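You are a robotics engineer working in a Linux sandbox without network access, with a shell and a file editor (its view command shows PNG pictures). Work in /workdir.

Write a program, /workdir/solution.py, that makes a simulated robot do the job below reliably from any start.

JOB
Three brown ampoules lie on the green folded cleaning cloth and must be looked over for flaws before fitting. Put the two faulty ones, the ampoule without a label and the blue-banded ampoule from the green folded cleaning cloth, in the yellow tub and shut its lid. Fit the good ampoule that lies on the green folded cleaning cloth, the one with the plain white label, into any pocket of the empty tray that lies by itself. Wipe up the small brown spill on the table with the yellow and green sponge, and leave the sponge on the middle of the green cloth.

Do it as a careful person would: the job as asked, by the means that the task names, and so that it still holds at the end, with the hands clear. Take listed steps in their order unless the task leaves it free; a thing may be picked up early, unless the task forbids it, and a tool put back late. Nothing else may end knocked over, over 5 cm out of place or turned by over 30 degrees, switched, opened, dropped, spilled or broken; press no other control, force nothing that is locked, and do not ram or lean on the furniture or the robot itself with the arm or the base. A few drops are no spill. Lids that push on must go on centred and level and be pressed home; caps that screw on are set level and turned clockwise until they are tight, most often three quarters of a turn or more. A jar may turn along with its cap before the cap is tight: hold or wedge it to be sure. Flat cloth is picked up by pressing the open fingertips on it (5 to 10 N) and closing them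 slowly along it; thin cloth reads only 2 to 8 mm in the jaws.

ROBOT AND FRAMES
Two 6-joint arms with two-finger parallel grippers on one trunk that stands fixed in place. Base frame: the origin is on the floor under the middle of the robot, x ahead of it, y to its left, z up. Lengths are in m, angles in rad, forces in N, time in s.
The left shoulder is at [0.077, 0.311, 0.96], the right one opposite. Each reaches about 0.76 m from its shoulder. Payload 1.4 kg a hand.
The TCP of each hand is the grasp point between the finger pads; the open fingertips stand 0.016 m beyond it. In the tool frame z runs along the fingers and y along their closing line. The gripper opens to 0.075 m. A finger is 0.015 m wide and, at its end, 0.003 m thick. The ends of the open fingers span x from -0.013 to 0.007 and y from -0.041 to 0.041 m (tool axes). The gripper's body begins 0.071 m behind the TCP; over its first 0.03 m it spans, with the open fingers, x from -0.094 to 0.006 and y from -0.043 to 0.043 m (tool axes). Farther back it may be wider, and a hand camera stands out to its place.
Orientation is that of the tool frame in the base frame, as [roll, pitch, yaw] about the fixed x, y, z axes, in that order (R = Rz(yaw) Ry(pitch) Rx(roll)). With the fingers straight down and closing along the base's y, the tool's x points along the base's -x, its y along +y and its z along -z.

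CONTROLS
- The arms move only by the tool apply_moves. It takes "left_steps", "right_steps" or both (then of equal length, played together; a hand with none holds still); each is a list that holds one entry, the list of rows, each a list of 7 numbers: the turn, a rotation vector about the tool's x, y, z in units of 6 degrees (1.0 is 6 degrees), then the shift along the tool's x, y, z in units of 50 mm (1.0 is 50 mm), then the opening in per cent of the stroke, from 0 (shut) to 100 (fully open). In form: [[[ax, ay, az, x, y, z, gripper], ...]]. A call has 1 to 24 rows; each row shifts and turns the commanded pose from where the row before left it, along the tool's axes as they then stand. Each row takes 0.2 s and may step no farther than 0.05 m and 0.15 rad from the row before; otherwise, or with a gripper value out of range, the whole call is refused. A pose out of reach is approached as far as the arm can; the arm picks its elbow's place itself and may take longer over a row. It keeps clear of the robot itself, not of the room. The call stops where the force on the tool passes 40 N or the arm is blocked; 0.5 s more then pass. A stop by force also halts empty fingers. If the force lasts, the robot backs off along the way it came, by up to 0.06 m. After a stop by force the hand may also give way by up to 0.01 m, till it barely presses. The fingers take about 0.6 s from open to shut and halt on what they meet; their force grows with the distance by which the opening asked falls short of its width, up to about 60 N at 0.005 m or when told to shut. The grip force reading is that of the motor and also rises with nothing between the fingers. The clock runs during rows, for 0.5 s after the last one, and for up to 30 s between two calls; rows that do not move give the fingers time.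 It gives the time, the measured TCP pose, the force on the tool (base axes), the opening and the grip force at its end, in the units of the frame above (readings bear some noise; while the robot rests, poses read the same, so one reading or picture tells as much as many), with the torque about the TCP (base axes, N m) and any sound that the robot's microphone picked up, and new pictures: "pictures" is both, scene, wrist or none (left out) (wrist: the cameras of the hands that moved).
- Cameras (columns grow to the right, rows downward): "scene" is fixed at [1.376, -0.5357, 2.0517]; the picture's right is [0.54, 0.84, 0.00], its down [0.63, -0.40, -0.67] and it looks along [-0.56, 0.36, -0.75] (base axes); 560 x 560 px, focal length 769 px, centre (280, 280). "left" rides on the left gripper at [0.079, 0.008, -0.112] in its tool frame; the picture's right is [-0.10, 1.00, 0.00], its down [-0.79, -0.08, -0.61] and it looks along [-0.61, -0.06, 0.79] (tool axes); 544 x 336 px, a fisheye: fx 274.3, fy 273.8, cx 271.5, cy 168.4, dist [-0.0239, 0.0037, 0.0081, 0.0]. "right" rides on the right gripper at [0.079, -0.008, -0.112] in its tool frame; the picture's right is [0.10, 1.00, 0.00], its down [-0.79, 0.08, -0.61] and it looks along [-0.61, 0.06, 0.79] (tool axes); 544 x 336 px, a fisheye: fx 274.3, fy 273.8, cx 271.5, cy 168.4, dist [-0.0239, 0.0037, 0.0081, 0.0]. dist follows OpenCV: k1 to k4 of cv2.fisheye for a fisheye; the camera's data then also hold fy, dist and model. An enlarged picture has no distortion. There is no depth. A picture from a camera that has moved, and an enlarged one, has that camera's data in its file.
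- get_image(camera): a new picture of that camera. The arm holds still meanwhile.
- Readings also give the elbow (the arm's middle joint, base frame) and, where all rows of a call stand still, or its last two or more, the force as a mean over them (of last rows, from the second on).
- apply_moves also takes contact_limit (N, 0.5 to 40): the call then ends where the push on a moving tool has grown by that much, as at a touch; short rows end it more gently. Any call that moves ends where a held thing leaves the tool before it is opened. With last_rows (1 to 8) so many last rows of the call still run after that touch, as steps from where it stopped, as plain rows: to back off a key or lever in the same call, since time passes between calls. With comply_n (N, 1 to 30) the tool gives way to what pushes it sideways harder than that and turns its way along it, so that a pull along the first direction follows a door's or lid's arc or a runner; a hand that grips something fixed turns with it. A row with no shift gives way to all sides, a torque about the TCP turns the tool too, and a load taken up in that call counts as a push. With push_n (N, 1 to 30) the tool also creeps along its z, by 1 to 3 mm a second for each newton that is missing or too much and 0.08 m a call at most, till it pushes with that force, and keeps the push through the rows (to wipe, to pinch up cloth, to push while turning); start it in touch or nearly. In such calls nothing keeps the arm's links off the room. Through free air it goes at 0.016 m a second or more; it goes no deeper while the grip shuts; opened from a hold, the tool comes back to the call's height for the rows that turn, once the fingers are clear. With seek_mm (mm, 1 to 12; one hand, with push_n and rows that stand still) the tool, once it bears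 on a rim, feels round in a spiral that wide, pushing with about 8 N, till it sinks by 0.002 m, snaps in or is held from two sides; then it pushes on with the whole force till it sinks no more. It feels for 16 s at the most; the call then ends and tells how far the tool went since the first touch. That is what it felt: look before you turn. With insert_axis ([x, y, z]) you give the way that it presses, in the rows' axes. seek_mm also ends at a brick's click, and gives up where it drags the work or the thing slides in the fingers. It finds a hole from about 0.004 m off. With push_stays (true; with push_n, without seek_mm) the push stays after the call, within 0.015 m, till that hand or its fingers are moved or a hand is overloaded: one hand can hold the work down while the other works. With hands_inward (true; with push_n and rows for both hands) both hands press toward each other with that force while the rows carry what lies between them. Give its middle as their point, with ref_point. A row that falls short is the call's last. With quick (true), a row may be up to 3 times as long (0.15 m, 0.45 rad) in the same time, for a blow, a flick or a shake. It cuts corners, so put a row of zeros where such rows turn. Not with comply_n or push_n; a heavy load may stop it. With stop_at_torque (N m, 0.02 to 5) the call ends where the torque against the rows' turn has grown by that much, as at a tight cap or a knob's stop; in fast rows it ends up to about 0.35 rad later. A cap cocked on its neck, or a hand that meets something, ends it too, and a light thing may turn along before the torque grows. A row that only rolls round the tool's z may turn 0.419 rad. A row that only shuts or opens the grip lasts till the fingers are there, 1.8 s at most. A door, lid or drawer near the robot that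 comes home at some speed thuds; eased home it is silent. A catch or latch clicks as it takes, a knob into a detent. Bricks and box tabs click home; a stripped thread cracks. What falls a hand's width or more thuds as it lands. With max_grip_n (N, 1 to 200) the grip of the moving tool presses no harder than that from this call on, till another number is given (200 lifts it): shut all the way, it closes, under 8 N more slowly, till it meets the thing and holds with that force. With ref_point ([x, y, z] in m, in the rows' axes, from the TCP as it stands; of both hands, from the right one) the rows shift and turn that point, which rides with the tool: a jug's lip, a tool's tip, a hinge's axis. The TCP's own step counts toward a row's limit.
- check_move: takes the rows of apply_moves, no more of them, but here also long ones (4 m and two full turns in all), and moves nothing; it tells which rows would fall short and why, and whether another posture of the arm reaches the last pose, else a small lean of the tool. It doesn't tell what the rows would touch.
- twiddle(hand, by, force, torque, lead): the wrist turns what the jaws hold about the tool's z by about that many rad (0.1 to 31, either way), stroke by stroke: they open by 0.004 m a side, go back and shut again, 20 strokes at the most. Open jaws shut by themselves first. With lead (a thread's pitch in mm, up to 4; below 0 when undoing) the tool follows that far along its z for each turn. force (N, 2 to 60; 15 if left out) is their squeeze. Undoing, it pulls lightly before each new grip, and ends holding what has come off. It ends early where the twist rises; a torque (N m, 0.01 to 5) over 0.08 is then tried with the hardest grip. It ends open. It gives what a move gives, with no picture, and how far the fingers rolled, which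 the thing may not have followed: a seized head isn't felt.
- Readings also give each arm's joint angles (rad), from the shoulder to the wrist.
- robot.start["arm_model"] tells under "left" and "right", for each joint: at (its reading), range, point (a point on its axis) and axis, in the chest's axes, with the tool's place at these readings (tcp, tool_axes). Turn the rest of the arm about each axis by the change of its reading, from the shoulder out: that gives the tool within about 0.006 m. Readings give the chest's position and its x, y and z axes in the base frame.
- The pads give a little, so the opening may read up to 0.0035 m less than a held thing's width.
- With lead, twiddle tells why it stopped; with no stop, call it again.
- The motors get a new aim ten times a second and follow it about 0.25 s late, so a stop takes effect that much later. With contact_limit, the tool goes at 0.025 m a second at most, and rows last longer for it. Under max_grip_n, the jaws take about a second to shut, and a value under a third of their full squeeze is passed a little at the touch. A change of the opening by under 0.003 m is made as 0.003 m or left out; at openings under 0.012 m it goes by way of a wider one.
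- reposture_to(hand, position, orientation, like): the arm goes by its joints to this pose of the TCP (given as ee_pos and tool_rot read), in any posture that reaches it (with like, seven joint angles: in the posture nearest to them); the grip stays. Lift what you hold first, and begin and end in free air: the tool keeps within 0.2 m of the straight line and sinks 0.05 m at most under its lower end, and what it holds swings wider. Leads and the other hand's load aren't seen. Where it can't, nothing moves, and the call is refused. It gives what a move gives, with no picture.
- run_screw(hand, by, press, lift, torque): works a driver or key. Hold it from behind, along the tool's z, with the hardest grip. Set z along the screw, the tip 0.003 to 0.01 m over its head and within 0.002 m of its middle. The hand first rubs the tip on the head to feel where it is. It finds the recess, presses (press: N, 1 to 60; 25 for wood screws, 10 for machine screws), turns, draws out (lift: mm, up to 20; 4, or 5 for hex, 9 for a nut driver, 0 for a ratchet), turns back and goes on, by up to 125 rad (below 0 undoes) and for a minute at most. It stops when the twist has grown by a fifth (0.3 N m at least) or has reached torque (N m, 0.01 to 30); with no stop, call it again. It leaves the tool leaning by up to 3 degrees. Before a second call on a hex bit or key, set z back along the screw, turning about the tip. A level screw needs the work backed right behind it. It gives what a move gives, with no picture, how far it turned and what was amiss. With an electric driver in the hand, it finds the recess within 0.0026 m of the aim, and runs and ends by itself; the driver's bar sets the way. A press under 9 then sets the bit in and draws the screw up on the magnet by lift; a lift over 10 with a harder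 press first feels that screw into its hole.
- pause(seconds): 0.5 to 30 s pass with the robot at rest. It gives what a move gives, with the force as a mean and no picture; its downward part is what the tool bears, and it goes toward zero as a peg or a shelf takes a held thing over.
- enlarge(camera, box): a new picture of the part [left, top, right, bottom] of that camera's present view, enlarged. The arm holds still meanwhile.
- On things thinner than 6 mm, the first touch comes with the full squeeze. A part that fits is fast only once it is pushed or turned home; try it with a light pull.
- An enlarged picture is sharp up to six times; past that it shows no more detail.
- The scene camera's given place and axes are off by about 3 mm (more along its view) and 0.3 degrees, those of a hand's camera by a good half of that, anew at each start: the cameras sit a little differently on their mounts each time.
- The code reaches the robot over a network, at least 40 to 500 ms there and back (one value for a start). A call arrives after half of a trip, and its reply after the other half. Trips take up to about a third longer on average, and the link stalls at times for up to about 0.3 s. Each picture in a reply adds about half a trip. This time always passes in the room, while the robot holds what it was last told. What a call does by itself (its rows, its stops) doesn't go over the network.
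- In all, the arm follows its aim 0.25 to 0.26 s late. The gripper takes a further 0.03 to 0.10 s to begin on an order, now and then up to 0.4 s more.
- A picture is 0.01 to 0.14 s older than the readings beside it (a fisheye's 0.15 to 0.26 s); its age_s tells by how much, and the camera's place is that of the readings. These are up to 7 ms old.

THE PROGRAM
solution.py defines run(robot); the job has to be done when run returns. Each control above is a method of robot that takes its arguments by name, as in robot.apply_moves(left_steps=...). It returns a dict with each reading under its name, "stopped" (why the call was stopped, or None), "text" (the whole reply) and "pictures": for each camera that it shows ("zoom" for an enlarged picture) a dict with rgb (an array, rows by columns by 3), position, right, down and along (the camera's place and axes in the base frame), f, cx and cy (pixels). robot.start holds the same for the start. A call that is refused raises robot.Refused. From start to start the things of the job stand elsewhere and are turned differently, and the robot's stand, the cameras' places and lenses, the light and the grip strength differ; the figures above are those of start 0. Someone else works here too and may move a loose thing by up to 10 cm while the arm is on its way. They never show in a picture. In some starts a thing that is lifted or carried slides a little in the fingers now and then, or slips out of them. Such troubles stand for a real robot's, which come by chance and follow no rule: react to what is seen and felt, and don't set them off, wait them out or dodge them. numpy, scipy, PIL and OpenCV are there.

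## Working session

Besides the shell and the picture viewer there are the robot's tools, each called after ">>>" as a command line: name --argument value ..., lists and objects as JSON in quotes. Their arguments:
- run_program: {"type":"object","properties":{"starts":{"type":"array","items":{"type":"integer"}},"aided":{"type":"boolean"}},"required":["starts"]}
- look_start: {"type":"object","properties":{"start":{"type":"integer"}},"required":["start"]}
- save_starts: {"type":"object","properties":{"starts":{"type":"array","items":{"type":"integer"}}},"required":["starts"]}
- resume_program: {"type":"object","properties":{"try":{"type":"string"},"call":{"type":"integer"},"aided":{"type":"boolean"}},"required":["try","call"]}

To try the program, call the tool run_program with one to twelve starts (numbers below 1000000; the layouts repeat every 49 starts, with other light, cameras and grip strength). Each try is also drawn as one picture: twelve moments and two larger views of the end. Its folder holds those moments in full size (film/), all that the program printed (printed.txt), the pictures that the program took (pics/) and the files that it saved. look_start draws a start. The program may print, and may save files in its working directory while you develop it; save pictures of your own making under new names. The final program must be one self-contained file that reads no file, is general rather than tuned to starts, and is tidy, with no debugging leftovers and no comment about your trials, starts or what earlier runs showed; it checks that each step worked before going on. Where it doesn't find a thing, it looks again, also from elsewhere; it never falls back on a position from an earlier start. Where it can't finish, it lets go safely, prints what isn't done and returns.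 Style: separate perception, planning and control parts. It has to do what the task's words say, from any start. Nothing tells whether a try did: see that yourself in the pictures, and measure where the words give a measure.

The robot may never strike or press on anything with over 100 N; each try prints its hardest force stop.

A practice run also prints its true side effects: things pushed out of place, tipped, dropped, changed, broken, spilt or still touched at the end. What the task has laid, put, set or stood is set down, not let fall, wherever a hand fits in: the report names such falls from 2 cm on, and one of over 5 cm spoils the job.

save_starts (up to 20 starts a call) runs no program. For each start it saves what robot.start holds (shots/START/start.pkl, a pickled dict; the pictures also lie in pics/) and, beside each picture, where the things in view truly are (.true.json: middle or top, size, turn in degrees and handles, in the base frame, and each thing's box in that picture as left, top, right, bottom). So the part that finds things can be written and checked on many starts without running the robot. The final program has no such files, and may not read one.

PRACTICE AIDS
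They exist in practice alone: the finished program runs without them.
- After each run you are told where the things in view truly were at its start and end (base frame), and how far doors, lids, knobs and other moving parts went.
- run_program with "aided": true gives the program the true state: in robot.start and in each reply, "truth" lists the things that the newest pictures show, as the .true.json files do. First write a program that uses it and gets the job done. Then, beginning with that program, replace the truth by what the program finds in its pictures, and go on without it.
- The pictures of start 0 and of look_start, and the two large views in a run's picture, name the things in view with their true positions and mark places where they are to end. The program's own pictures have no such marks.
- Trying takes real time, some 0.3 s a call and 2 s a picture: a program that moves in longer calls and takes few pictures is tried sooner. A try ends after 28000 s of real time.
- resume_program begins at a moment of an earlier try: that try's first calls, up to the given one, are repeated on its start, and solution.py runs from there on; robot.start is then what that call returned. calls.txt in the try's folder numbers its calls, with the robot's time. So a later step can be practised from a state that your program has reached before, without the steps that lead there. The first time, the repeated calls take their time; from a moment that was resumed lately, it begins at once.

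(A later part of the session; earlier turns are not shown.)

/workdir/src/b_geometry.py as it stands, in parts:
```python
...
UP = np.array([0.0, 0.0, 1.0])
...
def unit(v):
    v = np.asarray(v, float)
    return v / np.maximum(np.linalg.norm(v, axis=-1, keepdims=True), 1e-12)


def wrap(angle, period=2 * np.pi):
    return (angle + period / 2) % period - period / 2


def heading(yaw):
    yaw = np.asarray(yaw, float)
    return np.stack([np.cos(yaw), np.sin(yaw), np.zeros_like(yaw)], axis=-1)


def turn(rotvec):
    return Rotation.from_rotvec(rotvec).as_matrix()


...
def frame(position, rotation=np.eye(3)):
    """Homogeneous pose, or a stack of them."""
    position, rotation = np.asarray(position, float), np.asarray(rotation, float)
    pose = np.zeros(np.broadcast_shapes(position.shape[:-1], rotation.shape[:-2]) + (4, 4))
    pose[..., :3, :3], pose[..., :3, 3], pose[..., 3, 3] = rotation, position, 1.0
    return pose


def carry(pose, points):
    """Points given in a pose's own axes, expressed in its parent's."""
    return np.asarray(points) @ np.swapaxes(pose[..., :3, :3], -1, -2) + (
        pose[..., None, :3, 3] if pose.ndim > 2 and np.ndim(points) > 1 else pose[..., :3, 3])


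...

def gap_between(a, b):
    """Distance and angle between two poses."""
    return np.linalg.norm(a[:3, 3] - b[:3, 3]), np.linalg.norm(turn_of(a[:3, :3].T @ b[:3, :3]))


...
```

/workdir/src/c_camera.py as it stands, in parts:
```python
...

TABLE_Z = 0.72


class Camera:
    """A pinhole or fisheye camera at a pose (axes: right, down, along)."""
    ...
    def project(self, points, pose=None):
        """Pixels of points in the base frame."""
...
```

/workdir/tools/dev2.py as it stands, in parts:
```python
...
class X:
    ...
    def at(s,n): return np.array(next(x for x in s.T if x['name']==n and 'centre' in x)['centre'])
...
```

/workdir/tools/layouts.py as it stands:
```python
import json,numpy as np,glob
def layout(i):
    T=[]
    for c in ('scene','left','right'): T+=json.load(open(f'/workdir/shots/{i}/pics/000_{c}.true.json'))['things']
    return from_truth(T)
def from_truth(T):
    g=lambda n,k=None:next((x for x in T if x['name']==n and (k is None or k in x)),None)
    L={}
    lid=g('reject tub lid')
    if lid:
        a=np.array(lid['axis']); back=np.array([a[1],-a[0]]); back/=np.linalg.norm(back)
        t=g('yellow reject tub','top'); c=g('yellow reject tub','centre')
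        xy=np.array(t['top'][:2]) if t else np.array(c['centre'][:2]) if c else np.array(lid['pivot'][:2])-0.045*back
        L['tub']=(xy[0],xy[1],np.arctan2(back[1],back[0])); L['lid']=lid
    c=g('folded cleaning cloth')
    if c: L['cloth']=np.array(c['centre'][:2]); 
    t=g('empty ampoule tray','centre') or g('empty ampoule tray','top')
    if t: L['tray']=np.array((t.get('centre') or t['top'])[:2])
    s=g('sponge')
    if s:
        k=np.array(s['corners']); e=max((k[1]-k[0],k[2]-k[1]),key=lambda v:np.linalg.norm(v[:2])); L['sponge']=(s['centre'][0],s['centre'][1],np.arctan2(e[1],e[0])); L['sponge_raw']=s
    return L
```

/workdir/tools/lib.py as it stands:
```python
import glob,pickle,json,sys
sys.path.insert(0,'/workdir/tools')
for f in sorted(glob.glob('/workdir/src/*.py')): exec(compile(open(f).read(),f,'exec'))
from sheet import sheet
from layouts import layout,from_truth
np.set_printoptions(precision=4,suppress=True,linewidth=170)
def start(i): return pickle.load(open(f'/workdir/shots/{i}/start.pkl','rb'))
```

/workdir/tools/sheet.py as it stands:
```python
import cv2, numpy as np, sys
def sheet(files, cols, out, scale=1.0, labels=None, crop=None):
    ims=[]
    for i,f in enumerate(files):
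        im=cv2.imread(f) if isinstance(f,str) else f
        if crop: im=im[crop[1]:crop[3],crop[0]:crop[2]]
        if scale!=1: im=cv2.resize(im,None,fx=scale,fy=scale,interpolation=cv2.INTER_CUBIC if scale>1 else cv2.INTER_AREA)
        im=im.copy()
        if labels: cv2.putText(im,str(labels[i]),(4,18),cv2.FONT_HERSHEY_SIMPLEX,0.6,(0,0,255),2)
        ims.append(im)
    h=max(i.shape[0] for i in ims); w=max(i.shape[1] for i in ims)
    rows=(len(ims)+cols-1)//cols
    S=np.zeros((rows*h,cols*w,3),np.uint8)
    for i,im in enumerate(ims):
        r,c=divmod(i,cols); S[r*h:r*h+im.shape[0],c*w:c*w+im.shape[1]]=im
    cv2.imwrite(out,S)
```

View /workdir/view/a.png

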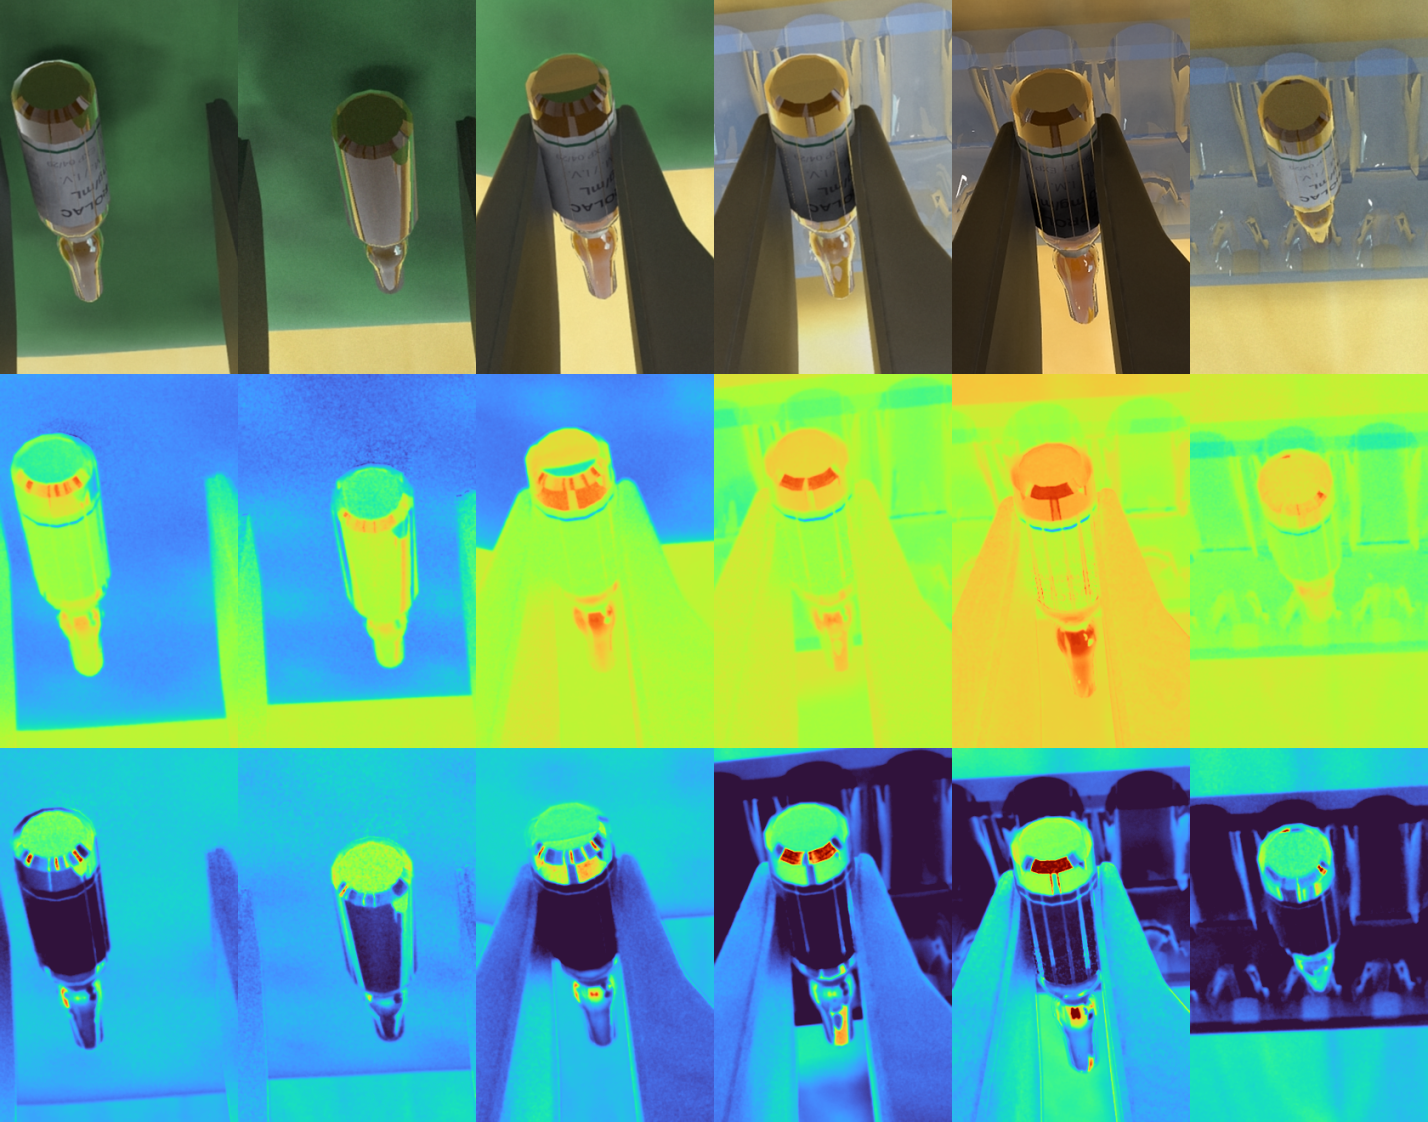

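```bash
cd /workdir && cat > src/b_shapes.py <<'E'


# =============================================================================
# Shapes of the gripper and of the things (own axes, z = 0 where a thing rests)
# =============================================================================

TABLE_Z = 0.72
CLOTH_HALF, CLOTH_HEIGHT = (0.081, 0.082), 0.020
SPONGE_HALF, SPONGE_HEIGHT = (0.045, 0.030), 0.032
TRAY_HALF, TRAY_HEIGHT = (0.030, 0.071), 0.007        # x runs along the pockets, foot end first
POCKETS = (np.arange(10) - 4.5) * 0.013
SEATED_HEIGHT = 0.006
TUB_HALF, TUB_HEIGHT, TUB_WALL = (0.0425, 0.055), 0.095, 0.003      # x points at the hinge
HINGE = np.array([0.045, 0.0, TUB_HEIGHT])
LID_LENGTH, LID_HALF_WIDTH, LID_THICKNESS, TAB_LENGTH, TAB_HALF_WIDTH = 0.088, 0.056, 0.004, 0.100, 0.015
AMPOULE_RADIUS = 0.00525                              # x runs from foot to tip, origin mid-axis
AMPOULE_BODY = np.array([[-25, 4.0], [-23.8, 5.25], [2.5, 5.25], [6.0, 2.6]]) / 1000      # (x, radius)
AMPOULE_HEAD = np.array([[8.0, 2.2], [11.0, 3.3], [13.0, 3.2], [23.8, 1.7], [25, 0.8]]) / 1000
FINGER_SECTIONS = np.array([[16, -6, 2.5], [0, -20, 5.0], [-8, -28, 6.5], [-35, -54, 19], [-42, -66, 22.5],
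                            [-52, -96, 27], [-64, -96, 27]]) / 1000      # (z, back edge x, thickness)
FINGER_FRONT = 0.006


@dataclass(frozen=True)
class Thing:
    """Where something lies. `lid` is the tub's opening angle, `ground` what the thing rests on."""
    kind: str
    position: np.ndarray
    yaw: float = 0.0
    lid: float = 0.0
    ground: str = "table"

    @property
    def pose(self):
        return frame(self.position, turn(self.yaw * UP))


def lattice(*axes):
    return np.stack(np.meshgrid(*axes, indexing="ij"), axis=-1).reshape(-1, len(axes)).astype(float)


def span(low, high, spacing):
    return np.linspace(low, high, int(np.ceil(abs(high - low) / spacing)) + 1)


def sheet_of(half, z, spacing, inset=0.0):
    """Points that fill a level rectangle."""
    return lattice(*(span(inset - h, h - inset, spacing) for h in half), [z])


def rim_of(half, z, spacing, outset=0.0):
    """Points along the border of a level rectangle."""
    points = sheet_of(half, z, spacing, -outset)
    return points[np.any(np.abs(points[:, :2]) > np.add(half, outset - 1e-6), axis=1)]


def block(half, low, high, bevel=0.0):
    """Corners of an upright block with bevelled upright edges."""
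    x, y = half
    return np.unique(np.vstack([lattice([-x, x], [bevel - y, y - bevel], [low, high]),
                                lattice([bevel - x, x - bevel], [-y, y], [low, high])]), axis=0)


def revolved(profile, count=24):
    angle = np.arange(count) * 2 * np.pi / count
    return np.vstack([np.column_stack([np.full(count, x), r * np.cos(angle), r * np.sin(angle)]) for x, r in profile])


def lid_frame(angle):
    """The lid's axes in the tub's: x from the hinge to the tab, z out of its outer face."""
    angle = np.asarray(angle, float)
    zero = np.zeros_like(angle)
    return frame(HINGE, turn(np.stack([zero, angle, zero], axis=-1)) @ np.diag([-1.0, -1.0, 1.0]))


def lid_corners(angle):
    return carry(lid_frame(angle), lattice([0.003, LID_LENGTH], [-LID_HALF_WIDTH, LID_HALF_WIDTH], [0, LID_THICKNESS]))


def finger_points(side, opening, spacing):
    """Points on one finger's edges and outer face, in tool axes."""
    points = []
    for z in np.unique(np.concatenate([span(0.016, -0.064, spacing), FINGER_SECTIONS[:, 0]]).round(4)):
        back, thickness = (np.interp(-z, -FINGER_SECTIONS[:, 0], FINGER_SECTIONS[:, k]) for k in (1, 2))
        points += [lattice(span(back, FINGER_FRONT, 2 * spacing), [opening / 2 + thickness], [z]),
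                   lattice([back, FINGER_FRONT], [opening / 2], [z])]
    return np.vstack(points) * [1, side, 1]


def palm_points(spacing):
    """Points on the gripper's body, in tool axes."""
    half = (0.0515, 0.043)
    return np.vstack([rim_of(half, z, spacing) for z in (-0.062, -0.075, -0.088)]
                     + [sheet_of(half, -0.062, 1.5 * spacing, 0.015)]) + [-0.0455, 0, 0]
E
git mv 2>/dev/null; mv src/b_geometry.py src/b1_geometry.py; mv src/b_shapes.py src/b2_shapes.py
python - <<'E'
s=open('/workdir/src/c_camera.py').read()
s=s.replace('TABLE_Z = 0.72\n\n\n','')
s+='''

def ramp(value, low, high):
    return np.clip((value - low) / (high - low), 0, 1)


def sample(image, pixels, outside=0.0):
    """Bilinear look-up of an image at a two-dimensional array of pixels."""
    return cv2.remap(image, pixels.astype(np.float32), None, cv2.INTER_LINEAR,
                     borderMode=cv2.BORDER_CONSTANT, borderValue=[outside] * 4)


class Shot:
    """A picture, with its colours measured against the wood of the table."""

    WOOD = np.array([0.12, -0.48, 0.0])      # log(R/G), log(B/G), log(G)
    CLOTH = np.array([-0.52, -0.50, -0.42])

    def __init__(self, picture, wrist=None, hiding=()):
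        """`wrist` is the tool pose read with a hand camera's picture; `hiding` lists point sets in the way."""
        self.camera, self.wrist = Camera(picture), wrist
        self.given_pose = self.camera.pose
        self.clear = np.ones(picture["rgb"].shape[:2], np.float32)
        for points in hiding:
            cv2.fillConvexPoly(self.clear, cv2.convexHull(self.camera.project(points).round().astype(np.int32)), 0)
        margin = 2 * int(0.008 * self.camera.focal[0]) + 1
        self.clear = cv2.erode(self.clear, np.ones((margin, margin)))
        log = np.log(cv2.GaussianBlur(picture["rgb"].astype(np.float32), (0, 0), 0.7) + 4)
        self.tones = np.dstack([log[..., 0] - log[..., 1], log[..., 2] - log[..., 1], log[..., 1]])
        self.tones -= self._cast().astype(np.float32)
        self.colours = self._colours()

    def _cast(self):
        """The picture's colour cast and exposure, from the wood or else the cloth."""
        tones = self.tones[::3, ::3][self.clear[::3, ::3] > 0]
        red, blue, light = tones.T
        wood = (red > -0.06) & (red < 0.33) & (blue < -0.24) & (blue > -0.85) & (light > np.log(105))
        for mask, nominal in ((wood, self.WOOD), (red < -0.25, self.CLOTH)):
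            if mask.mean() > 0.04:
                return np.median(tones[mask], axis=0) - nominal
        return np.array([0.0, 0.0, np.log(200)])

    def _colours(self):
        """For each colour, how well (0 to 1) every pixel shows it."""
        red, blue, light = np.moveaxis(self.tones, -1, 0)
        green = ramp(-red, 0.12, 0.32) * ramp(-blue, 0.0, 0.12)
        mustard = ramp(-blue, 0.64, 0.88) * ramp(red, -0.12, -0.02)
        pale = ramp(blue, -0.38, -0.22) * ramp(-np.abs(red), -0.28, -0.16) * ramp(light, -1.2, -0.9)
        tea = ramp(red + 0.17 * blue, 0.055, 0.095) * ramp(-blue, 0.55, 0.70)
        wood = ramp(blue, -0.88, -0.70) * ramp(-blue, 0.20, 0.32) * ramp(red, -0.12, 0.0) * ramp(light, -1.1, -0.8)
        wood *= ramp(-red, -0.30, -0.20)
        clear_plastic = pale * ramp(-light, -0.08, 0.04)
        glass = (1 - green) * (1 - wood) * (1 - pale)
        return {"green": green, "mustard": mustard, "pale": pale, "tea": tea, "wood": wood, "plastic": clear_plastic,
                "tub": np.maximum(mustard, 0.5 * pale), "lid": np.maximum(pale, 0.5 * mustard), "glass": glass,
                "not green": ramp(red, -0.44, -0.24), "not wood": 1 - wood, "not glass": 1 - glass}

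    def pose_with(self, slant):
        """The camera's pose if the hand truly stands `slant` off its reading."""
        if self.wrist is None:
            return self.given_pose
        return true_pose(self.wrist, slant) @ np.linalg.inv(self.wrist) @ self.given_pose

    def top_view(self, image, grid, height):
        """An image laid on a level plane; zero where the camera cannot see the plane."""
        pixels = self.camera.project(np.dstack([grid, np.full(grid.shape[:2], height)]))
        return sample(image * self.clear, pixels)
'''
open('/workdir/src/c_camera.py','w').write(s)
s=open('/workdir/src/b1_geometry.py').read()
s=s.replace('''def gap_between''','''def true_pose(reading, slant):
    """Where a tool stands whose reading is off by `slant`: a tilt about x and y, and a height."""
    return frame(reading[..., :3, 3] + slant[2] * UP, turn([slant[0], slant[1], 0.0]) @ reading[..., :3, :3])


def gap_between''')
open('/workdir/src/b1_geometry.py','w').write(s)
E
cat > src/d_finding.py <<'E'


# =============================================================================
# Perception: finding things in a picture and fitting their outlines
# =============================================================================

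WORK_AREA = (np.array([0.20, -0.56]), np.array([0.80, 0.42]))
SYMMETRY = {"cloth": np.pi / 2, "sponge": np.pi, "tray": np.pi, "spill": 0.0, "tub": 2 * np.pi, "ampoule": 2 * np.pi}
AMPOULE_COLOURS = {"cloth": ("not green", "green"), "table": ("not wood", "wood"),
                   "tray": ("glass", "not glass"), "lid": ("glass", "not glass")}


def patches_of(thing):
    """What a thing looks like from afar: (colour, weight, points on one level)."""
    if thing.kind == "cloth":
        return [("green", 1, sheet_of(CLOTH_HALF, CLOTH_HEIGHT, 0.006, 0.004)),
                ("not green", 0.5, rim_of(CLOTH_HALF, CLOTH_HEIGHT / 2, 0.003, 0.014))]
    if thing.kind == "sponge":
        return [("green", 1, sheet_of(SPONGE_HALF, SPONGE_HEIGHT, 0.003, 0.003)),
                ("not green", 1, rim_of(SPONGE_HALF, SPONGE_HEIGHT - 0.003, 0.003, 0.008))]
    if thing.kind == "tray":
        return [("plastic", 1, sheet_of(TRAY_HALF, TRAY_HEIGHT, 0.003, 0.003)),
                ("wood", 1, rim_of(TRAY_HALF, TRAY_HEIGHT / 2, 0.003, 0.009))]
    if thing.kind == "spill":
        ring = heading(np.arange(48) * np.pi / 24)
        return [("tea", 1, np.vstack([ring * r for r in (0.004, 0.009, 0.014)])), ("wood", 0.6, ring * 0.034)]
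    if thing.kind == "tub":
        across = span(0.005 - LID_HALF_WIDTH, LID_HALF_WIDTH - 0.005, 0.003)
        return ([("tub", 1, rim_of(TUB_HALF, z, 0.003, -0.005)) for z in (0.006, 0.045, 0.089)]
                + [("lid", 0.5, carry(lid_frame(thing.lid), lattice([r], across, [0.002]))) for r in (0.02, 0.05, 0.08)])
    inside, around = AMPOULE_COLOURS[thing.ground]
    body = lattice(span(-0.023, 0.002, 0.001), span(-0.0035, 0.0035, 0.001), [0])
    if inside == "glass":
        body = body[np.abs(body[:, 0] + 0.0105) > 0.009]          # leaves out the label
    beside = np.vstack([lattice(span(-0.024, 0.002, 0.001), [-0.0085, 0.0085], [0]),
                        lattice(span(0.008, 0.026, 0.001), [-0.0055, 0.0055], [0]),
                        lattice([-0.032, 0.030], span(-0.005, 0.005, 0.001), [0])])
    return [(inside, 1, body), (inside, 0.6, lattice(span(0.009, 0.022, 0.001), [-0.001, 0, 0.001], [0])),
            (around, 1.6, beside)]


def parts_of(thing):
    """A thing as convex parts: (colour, corners)."""
    if thing.kind == "cloth":
        return [("green", block(CLOTH_HALF, 0.006, CLOTH_HEIGHT))]
    if thing.kind == "sponge":
        return [("green", block(SPONGE_HALF, SPONGE_HEIGHT - 0.006, SPONGE_HEIGHT, 0.005))]
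    if thing.kind == "tray":
        return [("pale", block(TRAY_HALF, 0.0, TRAY_HEIGHT))]
    if thing.kind == "tub":
        return [("mustard", block(TUB_HALF, 0.0, TUB_HEIGHT)), ("pale", lid_corners(thing.lid))]
    if thing.kind == "ampoule":
        return [(AMPOULE_COLOURS[thing.ground][0], revolved(profile)) for profile in (AMPOULE_BODY, AMPOULE_HEAD)]
    return []


def search(shot, thing, reach=None, count=1, avoid=()):
    """The best matches, as (score, thing), within `reach` of where `thing` lay or else on the whole work area."""
    cell = 0.0012 if thing.kind == "ampoule" else 0.003
    low, high = WORK_AREA if reach is None else (thing.position[:2] - reach, thing.position[:2] + reach)
    patches = patches_of(thing)
    pad = int(max(np.linalg.norm(points[:, :2], axis=1).max() for _, _, points in patches) / cell) + 2
    axes = [np.arange(a - pad * cell, b + pad * cell, cell) for a, b in zip(low, high)]
    grid = np.stack(np.meshgrid(*axes, indexing="ij"), axis=-1)
    views = [shot.top_view(2 * shot.colours[colour] - 1, grid, thing.position[2] + points[0, 2])
             for colour, _, points in patches]
    total, period = sum(weight for _, weight, _ in patches), SYMMETRY[thing.kind]
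    best, best_yaw = np.full(grid.shape[:2], -1.0), np.zeros(grid.shape[:2])
    for yaw in thing.yaw + (wrap(np.arange(0, period - 0.01, np.pi / 24), period) if period else np.zeros(1)):
        score = 0
        for view, (_, weight, points) in zip(views, patches):
            kernel = np.zeros((2 * pad + 1,) * 2, np.float32)
            np.add.at(kernel, tuple(pad + np.round(points @ turn(yaw * UP)[:2].T / cell).astype(int).T), 1)
            score = score + cv2.filter2D(view, -1, kernel * (weight / total / len(points)), borderType=0)
        best_yaw[score > best] = yaw
        best = np.maximum(best, score)
    best[np.any((grid < low) | (grid > high), axis=-1)] = -1
    found = []
    for position, radius in avoid:
        best[np.linalg.norm(grid - position[:2], axis=-1) < radius] = -1
    for _ in range(count):
        index = np.unravel_index(best.argmax(), best.shape)
        found.append((best[index], replace(thing, position=np.append(grid[index], thing.position[2]), yaw=best_yaw[index])))
        offset = (grid - grid[index]) @ turn(best_yaw[index] * UP)[:2, :2]
        best[np.all(np.abs(offset) < (0.045, 0.009), axis=-1)] = -1
    return found


def silhouette(camera, pose, corners, count):
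    """Samples along a convex part's silhouette: weights on its corners, pixels and outward normals."""
    hull = cv2.convexHull(camera.project(corners, pose).astype(np.float32), returnPoints=False).ravel()
    after = np.roll(hull, -1)
    ends = np.cumsum(np.linalg.norm(corners[after] - corners[hull], axis=1))
    along = np.interp((np.arange(count) + 0.5) / count * ends[-1], np.append(0, ends), np.arange(len(hull) + 1))
    edge, share = along.astype(int), along % 1
    weights = np.zeros((count, len(corners)))
    weights[np.arange(count), hull[edge]] += 1 - share
    weights[np.arange(count), after[edge]] += share
    points = weights @ corners
    pixels = camera.project(points, pose)
    tangent = unit(camera.project(points + 1e-4 * unit(corners[after[edge]] - corners[hull[edge]]), pose) - pixels)
    return weights, pixels, tangent[:, ::-1] * [1, -1]


def find_edges(shot, colour, pixels, normals, reach):
    """Along each normal, within `reach` pixels: where the colour ends, how clearly, and whether it is in view."""
    offsets = np.arange(-int(reach) - 5, int(reach) + 6, dtype=float)
    track = pixels[:, None] + offsets[:, None] * normals[:, None]
    seen = sample(shot.clear, track) > 0.99
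    step = ndimage.correlate1d(sample(shot.colours[colour], track), np.array([1, 1, 1, 0, 0, 0, -1, -1, -1]) / 3)
    step *= ndimage.minimum_filter1d(seen, 7) & (np.abs(offsets) <= reach)
    peak = np.argmax(step * np.exp(-0.5 * (offsets / (reach + 1)) ** 2), axis=1)
    change = np.linalg.norm(np.gradient(sample(shot.tones, track), axis=1) * [1.5, 1.0, 0.3], axis=-1)
    pull = change ** 4 * (np.abs(offsets - offsets[peak, None]) <= 2) + 1e-12 * (offsets == offsets[peak, None])
    return pull @ offsets / pull.sum(axis=1), step[np.arange(len(peak)), peak], seen[:, len(offsets) // 2]


def fit_outline(shot, scene, spread, reaches, count=110):
    """Fit parameters so that the silhouettes lie on the picture's edges.

    `scene(parameters)` gives the camera's pose and the convex parts; the parameters start at zero
    and are expected within `spread`. `reaches` (m) are the ever narrower bands searched for edges.
    Returns the parameters and the share of the visible outline that the picture confirms.
    """
    camera, spread, values = shot.camera, np.asarray(spread), np.zeros(len(spread))
    for reach in (*reaches, reaches[-1]):
        pose, parts = scene(values)
        scale = camera.focal[0] / np.linalg.norm(parts[0][1].mean(axis=0) - pose[:3, 3])
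        band = max(reach * scale, 2.0)
        weights, edges = [], []
        for colour, corners in parts:
            mix, pixels, normals = silhouette(camera, pose, corners, count)
            offset, strength, seen = find_edges(shot, colour, pixels, normals, band)
            weights.append(mix)
            edges.append((normals, np.sum(pixels * normals, axis=1) + offset, strength, seen))
        normals, target, strength, seen = (np.concatenate(column) for column in zip(*edges))

        def misfit(trial):
            trial_pose, trial_parts = scene(trial)
            points = np.vstack([mix @ corners for mix, (_, corners) in zip(weights, trial_parts)])
            return np.sum(camera.project(points, trial_pose) * normals, axis=1) - target

        for _ in range(4):
            error = misfit(values)
            slope = np.column_stack([misfit(values + 1e-3 * row) - error for row in np.diag(spread)]) / 1e-3
            trust = 0.25 * ramp(strength, 0.25, 0.6) / (1 + (error / (0.35 * band)) ** 2) ** 2
            trust *= min(1.0, (reaches[-1] * scale + 2) / band) ** 2
            values = values - spread * np.linalg.solve(slope.T @ (trust[:, None] * slope) + np.eye(len(spread)),
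                                                       slope.T @ (trust * error) + values / spread)
    confirmed = (strength > 0.3) & (np.abs(misfit(values)) < 0.6 * band)
    return values, confirmed.sum() / max(seen.sum(), 0.5 * len(seen))


def lid_angle(shot, tub):
    """The lid's opening that best explains the picture, for a tub whose box is known."""
    angles, scores = np.radians(np.arange(0, 128, 2.5)), []
    for angle in angles:
        corners = carry(tub.pose, lid_corners(angle))
        _, pixels, normals = silhouette(shot.camera, shot.camera.pose, corners, 80)
        scale = shot.camera.focal[0] / np.linalg.norm(corners.mean(axis=0) - shot.camera.pose[:3, 3])
        face = shot.camera.project(carry(tub.pose @ lid_frame(angle), lattice(span(0.01, 0.08, 0.01), span(-0.05, 0.05, 0.01), [0.002])))
        scores.append(find_edges(shot, "pale", pixels, normals, max(0.002 * scale, 2))[1].mean()
                      + 0.5 * sample((shot.colours["pale"] - 1) * shot.clear, face[None]).mean()
                      - 0.02 * abs(angle - tub.lid))
    return angles[np.argmax(scores)]


def refine(shot, thing, slant, height_only=False):
    """Fit a thing that lies level, and with it the slant of the hand that took the picture."""
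    fine = thing.kind == "ampoule"
    tilt = 1e-4 if fine or height_only else 0.04

    def moved(values):
        return replace(thing, position=thing.position + [*values[:2], 0], yaw=thing.yaw + values[2], lid=thing.lid + values[3])

    def scene(values):
        trial = moved(values)
        return shot.pose_with(slant + values[4:]), [(colour, carry(trial.pose, corners)) for colour, corners in parts_of(trial)]

    reaches = (0.003, 0.002, 0.001, 0.0006) if fine else (0.012, 0.008, 0.004, 0.002, 0.0012)
    values, quality = fit_outline(shot, scene, [0.02, 0.02, 0.2, 0.1, tilt, tilt, 0.005], reaches)
    return moved(values), slant + values[4:], quality
E
cat > tools/vis.py <<'E'
def draw(shot,rgb,parts,pose=None,col=(0,0,255)):
    im=np.ascontiguousarray(rgb[...,::-1])
    for c,k in parts:
        w,p,n=silhouette(shot.camera,pose if pose is not None else shot.camera.pose,k,90)
        for q in p:
            if abs(q).max()<2000: cv2.circle(im,tuple((q*16).round().astype(int)),12,col,-1,cv2.LINE_AA,4)
    return im
def wparts(t): return [(c,carry(t.pose,k)) for c,k in parts_of(t)]
def hiding(W,op): return [carry(W,p) for p in (finger_points(1,op,0.01),finger_points(-1,op,0.01),palm_points(0.02)[:, :])]
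def rpose(r,h): return frame(r[h+'_ee_pos'],Rotation.from_euler('xyz',r[h+'_tool_rot']).as_matrix())
def shot_of(pic,cam,r):
    if cam=='scene': return Shot(pic)
    W=rpose(r,cam); return Shot(pic,W,hiding(W,r[cam+'_opening']))
E
echo "exec(open('/workdir/tools/vis.py').read())" >> tools/lib.py
cat > /tmp/t1.py <<'E'
import sys; sys.path.insert(0,'/workdir/tools')
from lib import *
import time
cam=sys.argv[1]; bad=[]
for i in range(49):
    s=start(i); L=layout(i); sh=shot_of(s['pictures'][cam],cam,s); line=f'{i:2d}'
    tr=dict(cloth=(*L['cloth'],0),tray=(*L['tray'],0),spill=(*(L['tray']+[0.005,-0.17]),0),sponge=L['sponge'],tub=L['tub']); t0=time.time(); cl=None
    for k in tr:
        th=Thing(k,np.array([0,0,TABLE_Z]),lid=np.radians(120))
        sc,f=search(sh,th,avoid=[(cl.position,0.11)] if k=='sponge' else ())[0]; q=0
        if k=='cloth': cl=f
        if k!='spill': f,sl,q=refine(sh,f,np.zeros(3))
        e=np.linalg.norm(f.position[:2]-tr[k][:2])*1000; ey=np.degrees(wrap(f.yaw-tr[k][2],SYMMETRY[k] or 1e-9))
        line+=f' |{k[:3]} {sc:.2f} {q:.2f} {e:4.0f} {ey:4.0f}'+(f' {np.degrees(f.lid):3.0f}' if k=='tub' else '')
    print(line,'%.1fs'%(time.time()-t0))
E
python /tmp/t1.py scene
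```

```text
 0 |clo 0.85 0.33   30    3 |tra 0.70 0.74  390   -2 |spi 0.28 0.00  575    0 |spo 1.00 1.00   11    0 |tub 0.84 0.66   10   -0 120 2.4s
 1 |clo 0.81 0.44   20   -1 |tra 0.88 0.79    1    1 |spi 1.00 0.00    6    0 |spo 1.00 1.00    3   -1 |tub 0.82 0.52    2   -1 119 2.3s
 2 |clo 0.80 0.40   21    1 |tra 0.72 0.65    2    2 |spi 1.00 0.00    4    0 |spo 0.97 1.00    5   -1 |tub 0.45 0.18   67  151 120 2.3s
 3 |clo 0.86 0.36   18    3 |tra 0.92 0.54    9    0 |spi 0.91 0.00    4    0 |spo 0.65 0.68    8   -0 |tub 0.88 0.65    7   -1 121 2.3s
 4 |clo 0.86 0.34   12    3 |tra 0.46 0.39  334   -0 |spi 0.87 0.00   21    0 |spo 1.00 0.68    5    0 |tub 0.72 0.14   37 -180 120 2.3s
 5 |clo 0.83 0.35   18    0 |tra 0.60 0.25  163  -63 |spi 0.14 0.00  418    0 |spo 1.00 1.00    5    1 |tub 0.77 0.28    4    6 118 2.2s
 6 |clo 0.83 0.32   10    0 |tra 0.83 0.55    5    0 |spi 1.00 0.00    9    0 |spo 1.00 0.97    1    1 |tub 0.80 0.56    3   -0 119 2.3s
 7 |clo 0.79 0.42   28    1 |tra 0.67 0.52  375   -3 |spi 0.13 0.00  403    0 |spo 0.93 0.78   14   -1 |tub 0.79 0.45   14   -4 121 2.3s
 8 |clo 0.83 0.29    9    2 |tra 0.97 0.64   10   -2 |spi 1.00 0.00   11    0 |spo 0.90 0.91    5   -1 |tub 0.93 0.48    6   -0 121 2.3s
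 9 |clo 0.84 0.33   11    5 |tra 0.98 0.71    4   -2 |spi 1.00 0.00   10    0 |spo 0.97 0.75    2    0 |tub 0.81 0.62    2   -0 120 2.4s
10 |clo 0.87 0.30    5    5 |tra 0.78 0.66    6   -0 |spi 0.99 0.00   16    0 |spo 1.00 0.49    5   -0 |tub 0.70 0.53    4    0 122 2.3s
11 |clo 0.85 0.27   17    5 |tra 0.95 0.47    6   -2 |spi 1.00 0.00    2    0 |spo 1.00 0.95    8    0 |tub 0.62 0.55    8   -0 119 2.4s
12 |clo 0.86 0.45   14   -0 |tra 0.98 0.84    4    0 |spi 0.48 0.00   11    0 |spo 0.99 1.00    6    0 |tub 0.89 0.65    4    0 120 2.3s
13 |clo 0.83 0.29   16   -2 |tra 0.98 0.55    4    0 |spi 0.47 0.00    8    0 |spo 1.00 0.97    5   -1 |tub 0.80 0.46    5   -0 120 2.3s
14 |clo 0.85 0.27   12    4 |tra 0.97 0.65    4    0 |spi 0.21 0.00   15    0 |spo 0.92 0.62    3   -0 |tub 0.78 0.62    3    0 119 2.3s
15 |clo 0.82 0.24   17    4 |tra 0.97 0.48    5   -0 |spi 1.00 0.00    7    0 |spo 1.00 1.00   10   -0 |tub 0.33 0.00  585  -49 120 2.4s
16 |clo 0.84 0.33   14   -1 |tra 0.95 0.48    2    0 |spi 1.00 0.00    8    0 |spo 0.47 0.39   88   35 |tub 0.89 0.49    1   -0 119 2.4s
17 |clo 0.81 0.30   16    1 |tra 0.99 0.48    5   -0 |spi 1.00 0.00   10    0 |spo 0.99 0.95    2   -0 |tub 0.64 0.55    4    2 120 2.3s
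18 |clo 0.72 0.31   22    1 |tra 0.98 0.45    1    3 |spi 0.14 0.00  585    0 |spo 0.83 0.98    7   -0 |tub 0.87 0.52    3   -1 119 2.4s
19 |clo 0.85 0.51    9   -1 |tra 0.96 0.85    6   -0 |spi 0.97 0.00    9    0 |spo 1.00 0.68    1    0 |tub 0.72 0.58    1    0 122 2.4s
20 |clo 0.83 0.38   16   -1 |tra 0.93 0.56    6    2 |spi 0.97 0.00   11    0 |spo 1.00 0.69    5    1 |tub 0.44 0.53   14   -1 127 2.2s
21 |clo 0.85 0.42    5   -0 |tra 0.98 0.81    9    1 |spi 1.00 0.00   10    0 |spo 0.50 0.31  197  -45 |tub 0.90 0.58    7    0 120 2.3s
22 |clo 0.83 0.39   14   -0 |tra 0.97 0.64    9   -1 |spi 0.98 0.00    6    0 |spo 0.74 0.57   13    1 |tub 0.93 0.60    9    0 118 2.3s
23 |clo 0.86 0.35    7    4 |tra 1.00 0.67   15   -2 |spi 1.00 0.00   16    0 |spo 0.97 0.98    7   -1 |tub 0.90 0.61    8   -0 120 2.3s
24 |clo 0.81 0.32   21   -1 |tra 0.94 0.50   10    0 |spi 0.95 0.00    1    0 |spo 1.00 1.00    9   -0 |tub 0.84 0.56    7   -0 119 2.4s
25 |clo 0.81 0.38   20   -1 |tra 0.95 0.55    2    1 |spi 1.00 0.00    8    0 |spo 1.00 0.75    1    2 |tub 0.33 0.00  418  125 120 2.4s
26 |clo 0.84 0.45   10   -1 |tra 0.97 0.65    7   -2 |spi 1.00 0.00    2    0 |spo 0.73 0.39   15  -64 |tub 0.83 0.60    7    0 119 2.4s
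27 |clo 0.85 0.48   11   -0 |tra 0.74 0.72    3    0 |spi 0.13 0.00  425    0 |spo 1.00 1.00    5   -0 |tub 0.78 0.50    5   -1 119 2.3s
28 |clo 0.84 0.45    8   -1 |tra 0.94 0.71    7   -1 |spi 1.00 0.00   12    0 |spo 1.00 1.00    5   -0 |tub 0.71 0.60    6   -1 118 2.3s
29 |clo 0.83 0.34   25    2 |tra 0.97 0.47    9   -0 |spi 0.14 0.00  417    0 |spo 0.99 1.00   14    1 |tub 0.87 0.44   15    0 121 2.2s
30 |clo 0.84 0.37    7   -1 |tra 0.99 0.67    8   -2 |spi 1.00 0.00   10    0 |spo 0.57 0.32   25   58 |tub 0.91 0.56    5   -1 121 2.2s
31 |clo 0.86 0.41   13    2 |tra 0.96 0.59    8    1 |spi 1.00 0.00    9    0 |spo 0.63 0.57    6    1 |tub 0.91 0.74    6   -0 120 2.2s
32 |clo 0.86 0.40   15   -1 |tra 0.92 0.79    9   -0 |spi 1.00 0.00   15    0 |spo 0.96 1.00   12   -0 |tub 0.98 0.50    6    0 118 2.2s
33 |clo 0.80 0.41   28   -1 |tra 0.90 0.50   10    0 |spi 0.99 0.00    3    0 |spo 0.90 1.00   11    0 |tub 0.52 0.64    8   -1 119 2.2s
34 |clo 0.85 0.35   13    4 |tra 0.95 0.54    1   -2 |spi 0.15 0.00   23    0 |spo 1.00 1.00    2   -0 |tub 0.96 0.58    0   -0 119 2.2s
35 |clo 0.82 0.28   23   -2 |tra 0.75 0.85  380   -3 |spi 0.98 0.00    8    0 |spo 0.99 1.00    7   -0 |tub 0.75 0.21    9    8 123 2.2s
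36 |clo 0.82 0.33   16   -0 |tra 0.95 0.50    4   -0 |spi 0.94 0.00    6    0 |spo 1.00 1.00    3    1 |tub 0.81 0.55    3   -0 119 2.2s
37 |clo 0.82 0.35    6   -2 |tra 0.66 0.65  377   -2 |spi 0.75 0.00   14    0 |spo 0.99 1.00   10   -0 |tub 0.80 0.50   10   -1 121 2.2s
38 |clo 0.85 0.34   17    4 |tra 0.98 0.61    6   -2 |spi 1.00 0.00   10    0 |spo 0.89 1.00    8    0 |tub 0.33 0.00  542  -96 120 2.2s
39 |clo 0.83 0.39   17    1 |tra 0.67 0.44    6   -1 |spi 0.22 0.00   21    0 |spo 0.87 0.65    6   -0 |tub 0.86 0.46    7   -0 121 2.2s
40 |clo 0.85 0.32   20   -1 |tra 0.53 0.28  379    3 |spi 0.99 0.00    9    0 |spo 1.00 0.78    5    0 |tub 0.85 0.56    2    1 118 2.2s
41 |clo 0.81 0.42    5   -1 |tra 0.87 0.62    1   -0 |spi 0.99 0.00    9    0 |spo 1.00 1.00    3    0 |tub 0.58 0.51    2   -0 121 2.1s
42 |clo 0.84 0.39   21    1 |tra 0.96 0.46    9    0 |spi 0.88 0.00   20    0 |spo 0.70 0.73   10   -1 |tub 0.84 0.65    7    0 119 2.1s
43 |clo 0.84 0.29    6   -1 |tra 0.75 0.49    1    0 |spi 0.13 0.00  682    0 |spo 0.99 1.00    6    0 |tub 0.80 0.60    6    1 121 2.1s
44 |clo 0.85 0.44   15   -0 |tra 0.97 0.61    3   -2 |spi 1.00 0.00    8    0 |spo 0.95 0.87    6   -0 |tub 0.40 0.24   12    0 122 2.1s
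45 |clo 0.61 0.38   17   -1 |tra 0.99 0.95   13   -0 |spi 0.97 0.00   19    0 |spo 1.00 0.49    9    0 |tub 0.69 0.73   11    1 121 2.1s
46 |clo 0.80 0.27   16    4 |tra 0.98 0.49   12    0 |spi 0.66 0.00    9    0 |spo 1.00 0.98   10    0 |tub 0.88 0.48   11   -0 120 2.1s
47 |clo 0.80 0.44   21   -1 |tra 0.93 0.58    8    1 |spi 1.00 0.00    2    0 |spo 0.99 1.00    6   -0 |tub 0.72 0.44    7   -2 118 2.1s
48 |clo 0.84 0.43   13    2 |tra 0.94 0.48    5   -0 |spi 0.98 0.00    9    0 |spo 0.97 1.00    1   -0 |tub 0.81 0.64    4    1 119 2.1s
```

```bash
cd /workdir && cat > /tmp/t2.py <<'E'
import sys; sys.path.insert(0,'/workdir/tools')
from lib import *
out=[];lab=[]
for i in (2,15,25,38,44,4,5,35):
    s=start(i); L=layout(i); p=s['pictures']['scene']; sh=shot_of(p,'scene',s)
    t=Thing('tub',np.array([*L['tub'][:2],TABLE_Z]),L['tub'][2],np.radians(120))
    c=sh.camera.project(t.position+0.07*UP).astype(int); x0,y0=np.clip(c-75,0,410)
    im=draw(sh,p['rgb'],wparts(t))[y0:y0+150,x0:x0+150]
    m=(np.dstack([sh.colours['pale'],sh.colours['wood']*0.5,sh.colours['mustard']])*255).astype(np.uint8)[y0:y0+150,x0:x0+150]
    out+=[p['rgb'][y0:y0+150,x0:x0+150,::-1],m]; lab+=[i,'']
for i in (3,9,22,30):
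  for cam in ('scene','right'):
    s=start(i); L=layout(i); p=s['pictures'][cam]; sh=shot_of(p,cam,s)
    ax=np.arange(-0.12,0.12,0.0016); g=np.stack(np.meshgrid(ax+L['cloth'][0],ax+L['cloth'][1],indexing='ij'),-1)
    v=sample(p['rgb'],sh.camera.project(np.dstack([g,np.full(g.shape[:2],0.74)])))[...,::-1].copy()
    cv2.rectangle(v,(75-52,75-50),(75+52,75+50),(0,0,255)); out.append(v); lab.append(i)
sheet(out,8,'view/a.png',scale=1.35,labels=lab)
print([x for x in json.load(open('/workdir/shots/3/pics/000_scene.true.json'))['things'] if 'cloth' in x['name']])
E
python /tmp/t2.py
```

```text
[{'name': 'folded cleaning cloth', 'centre': [0.39, 0.12, 0.73], 'size': [0.161, 0.168, 0.02], 'yaw': -90.0, 'tilt': 0, 'foot_top_z': [0.719, 0.741], 'box': [227, 348, 380, 472]}]
```

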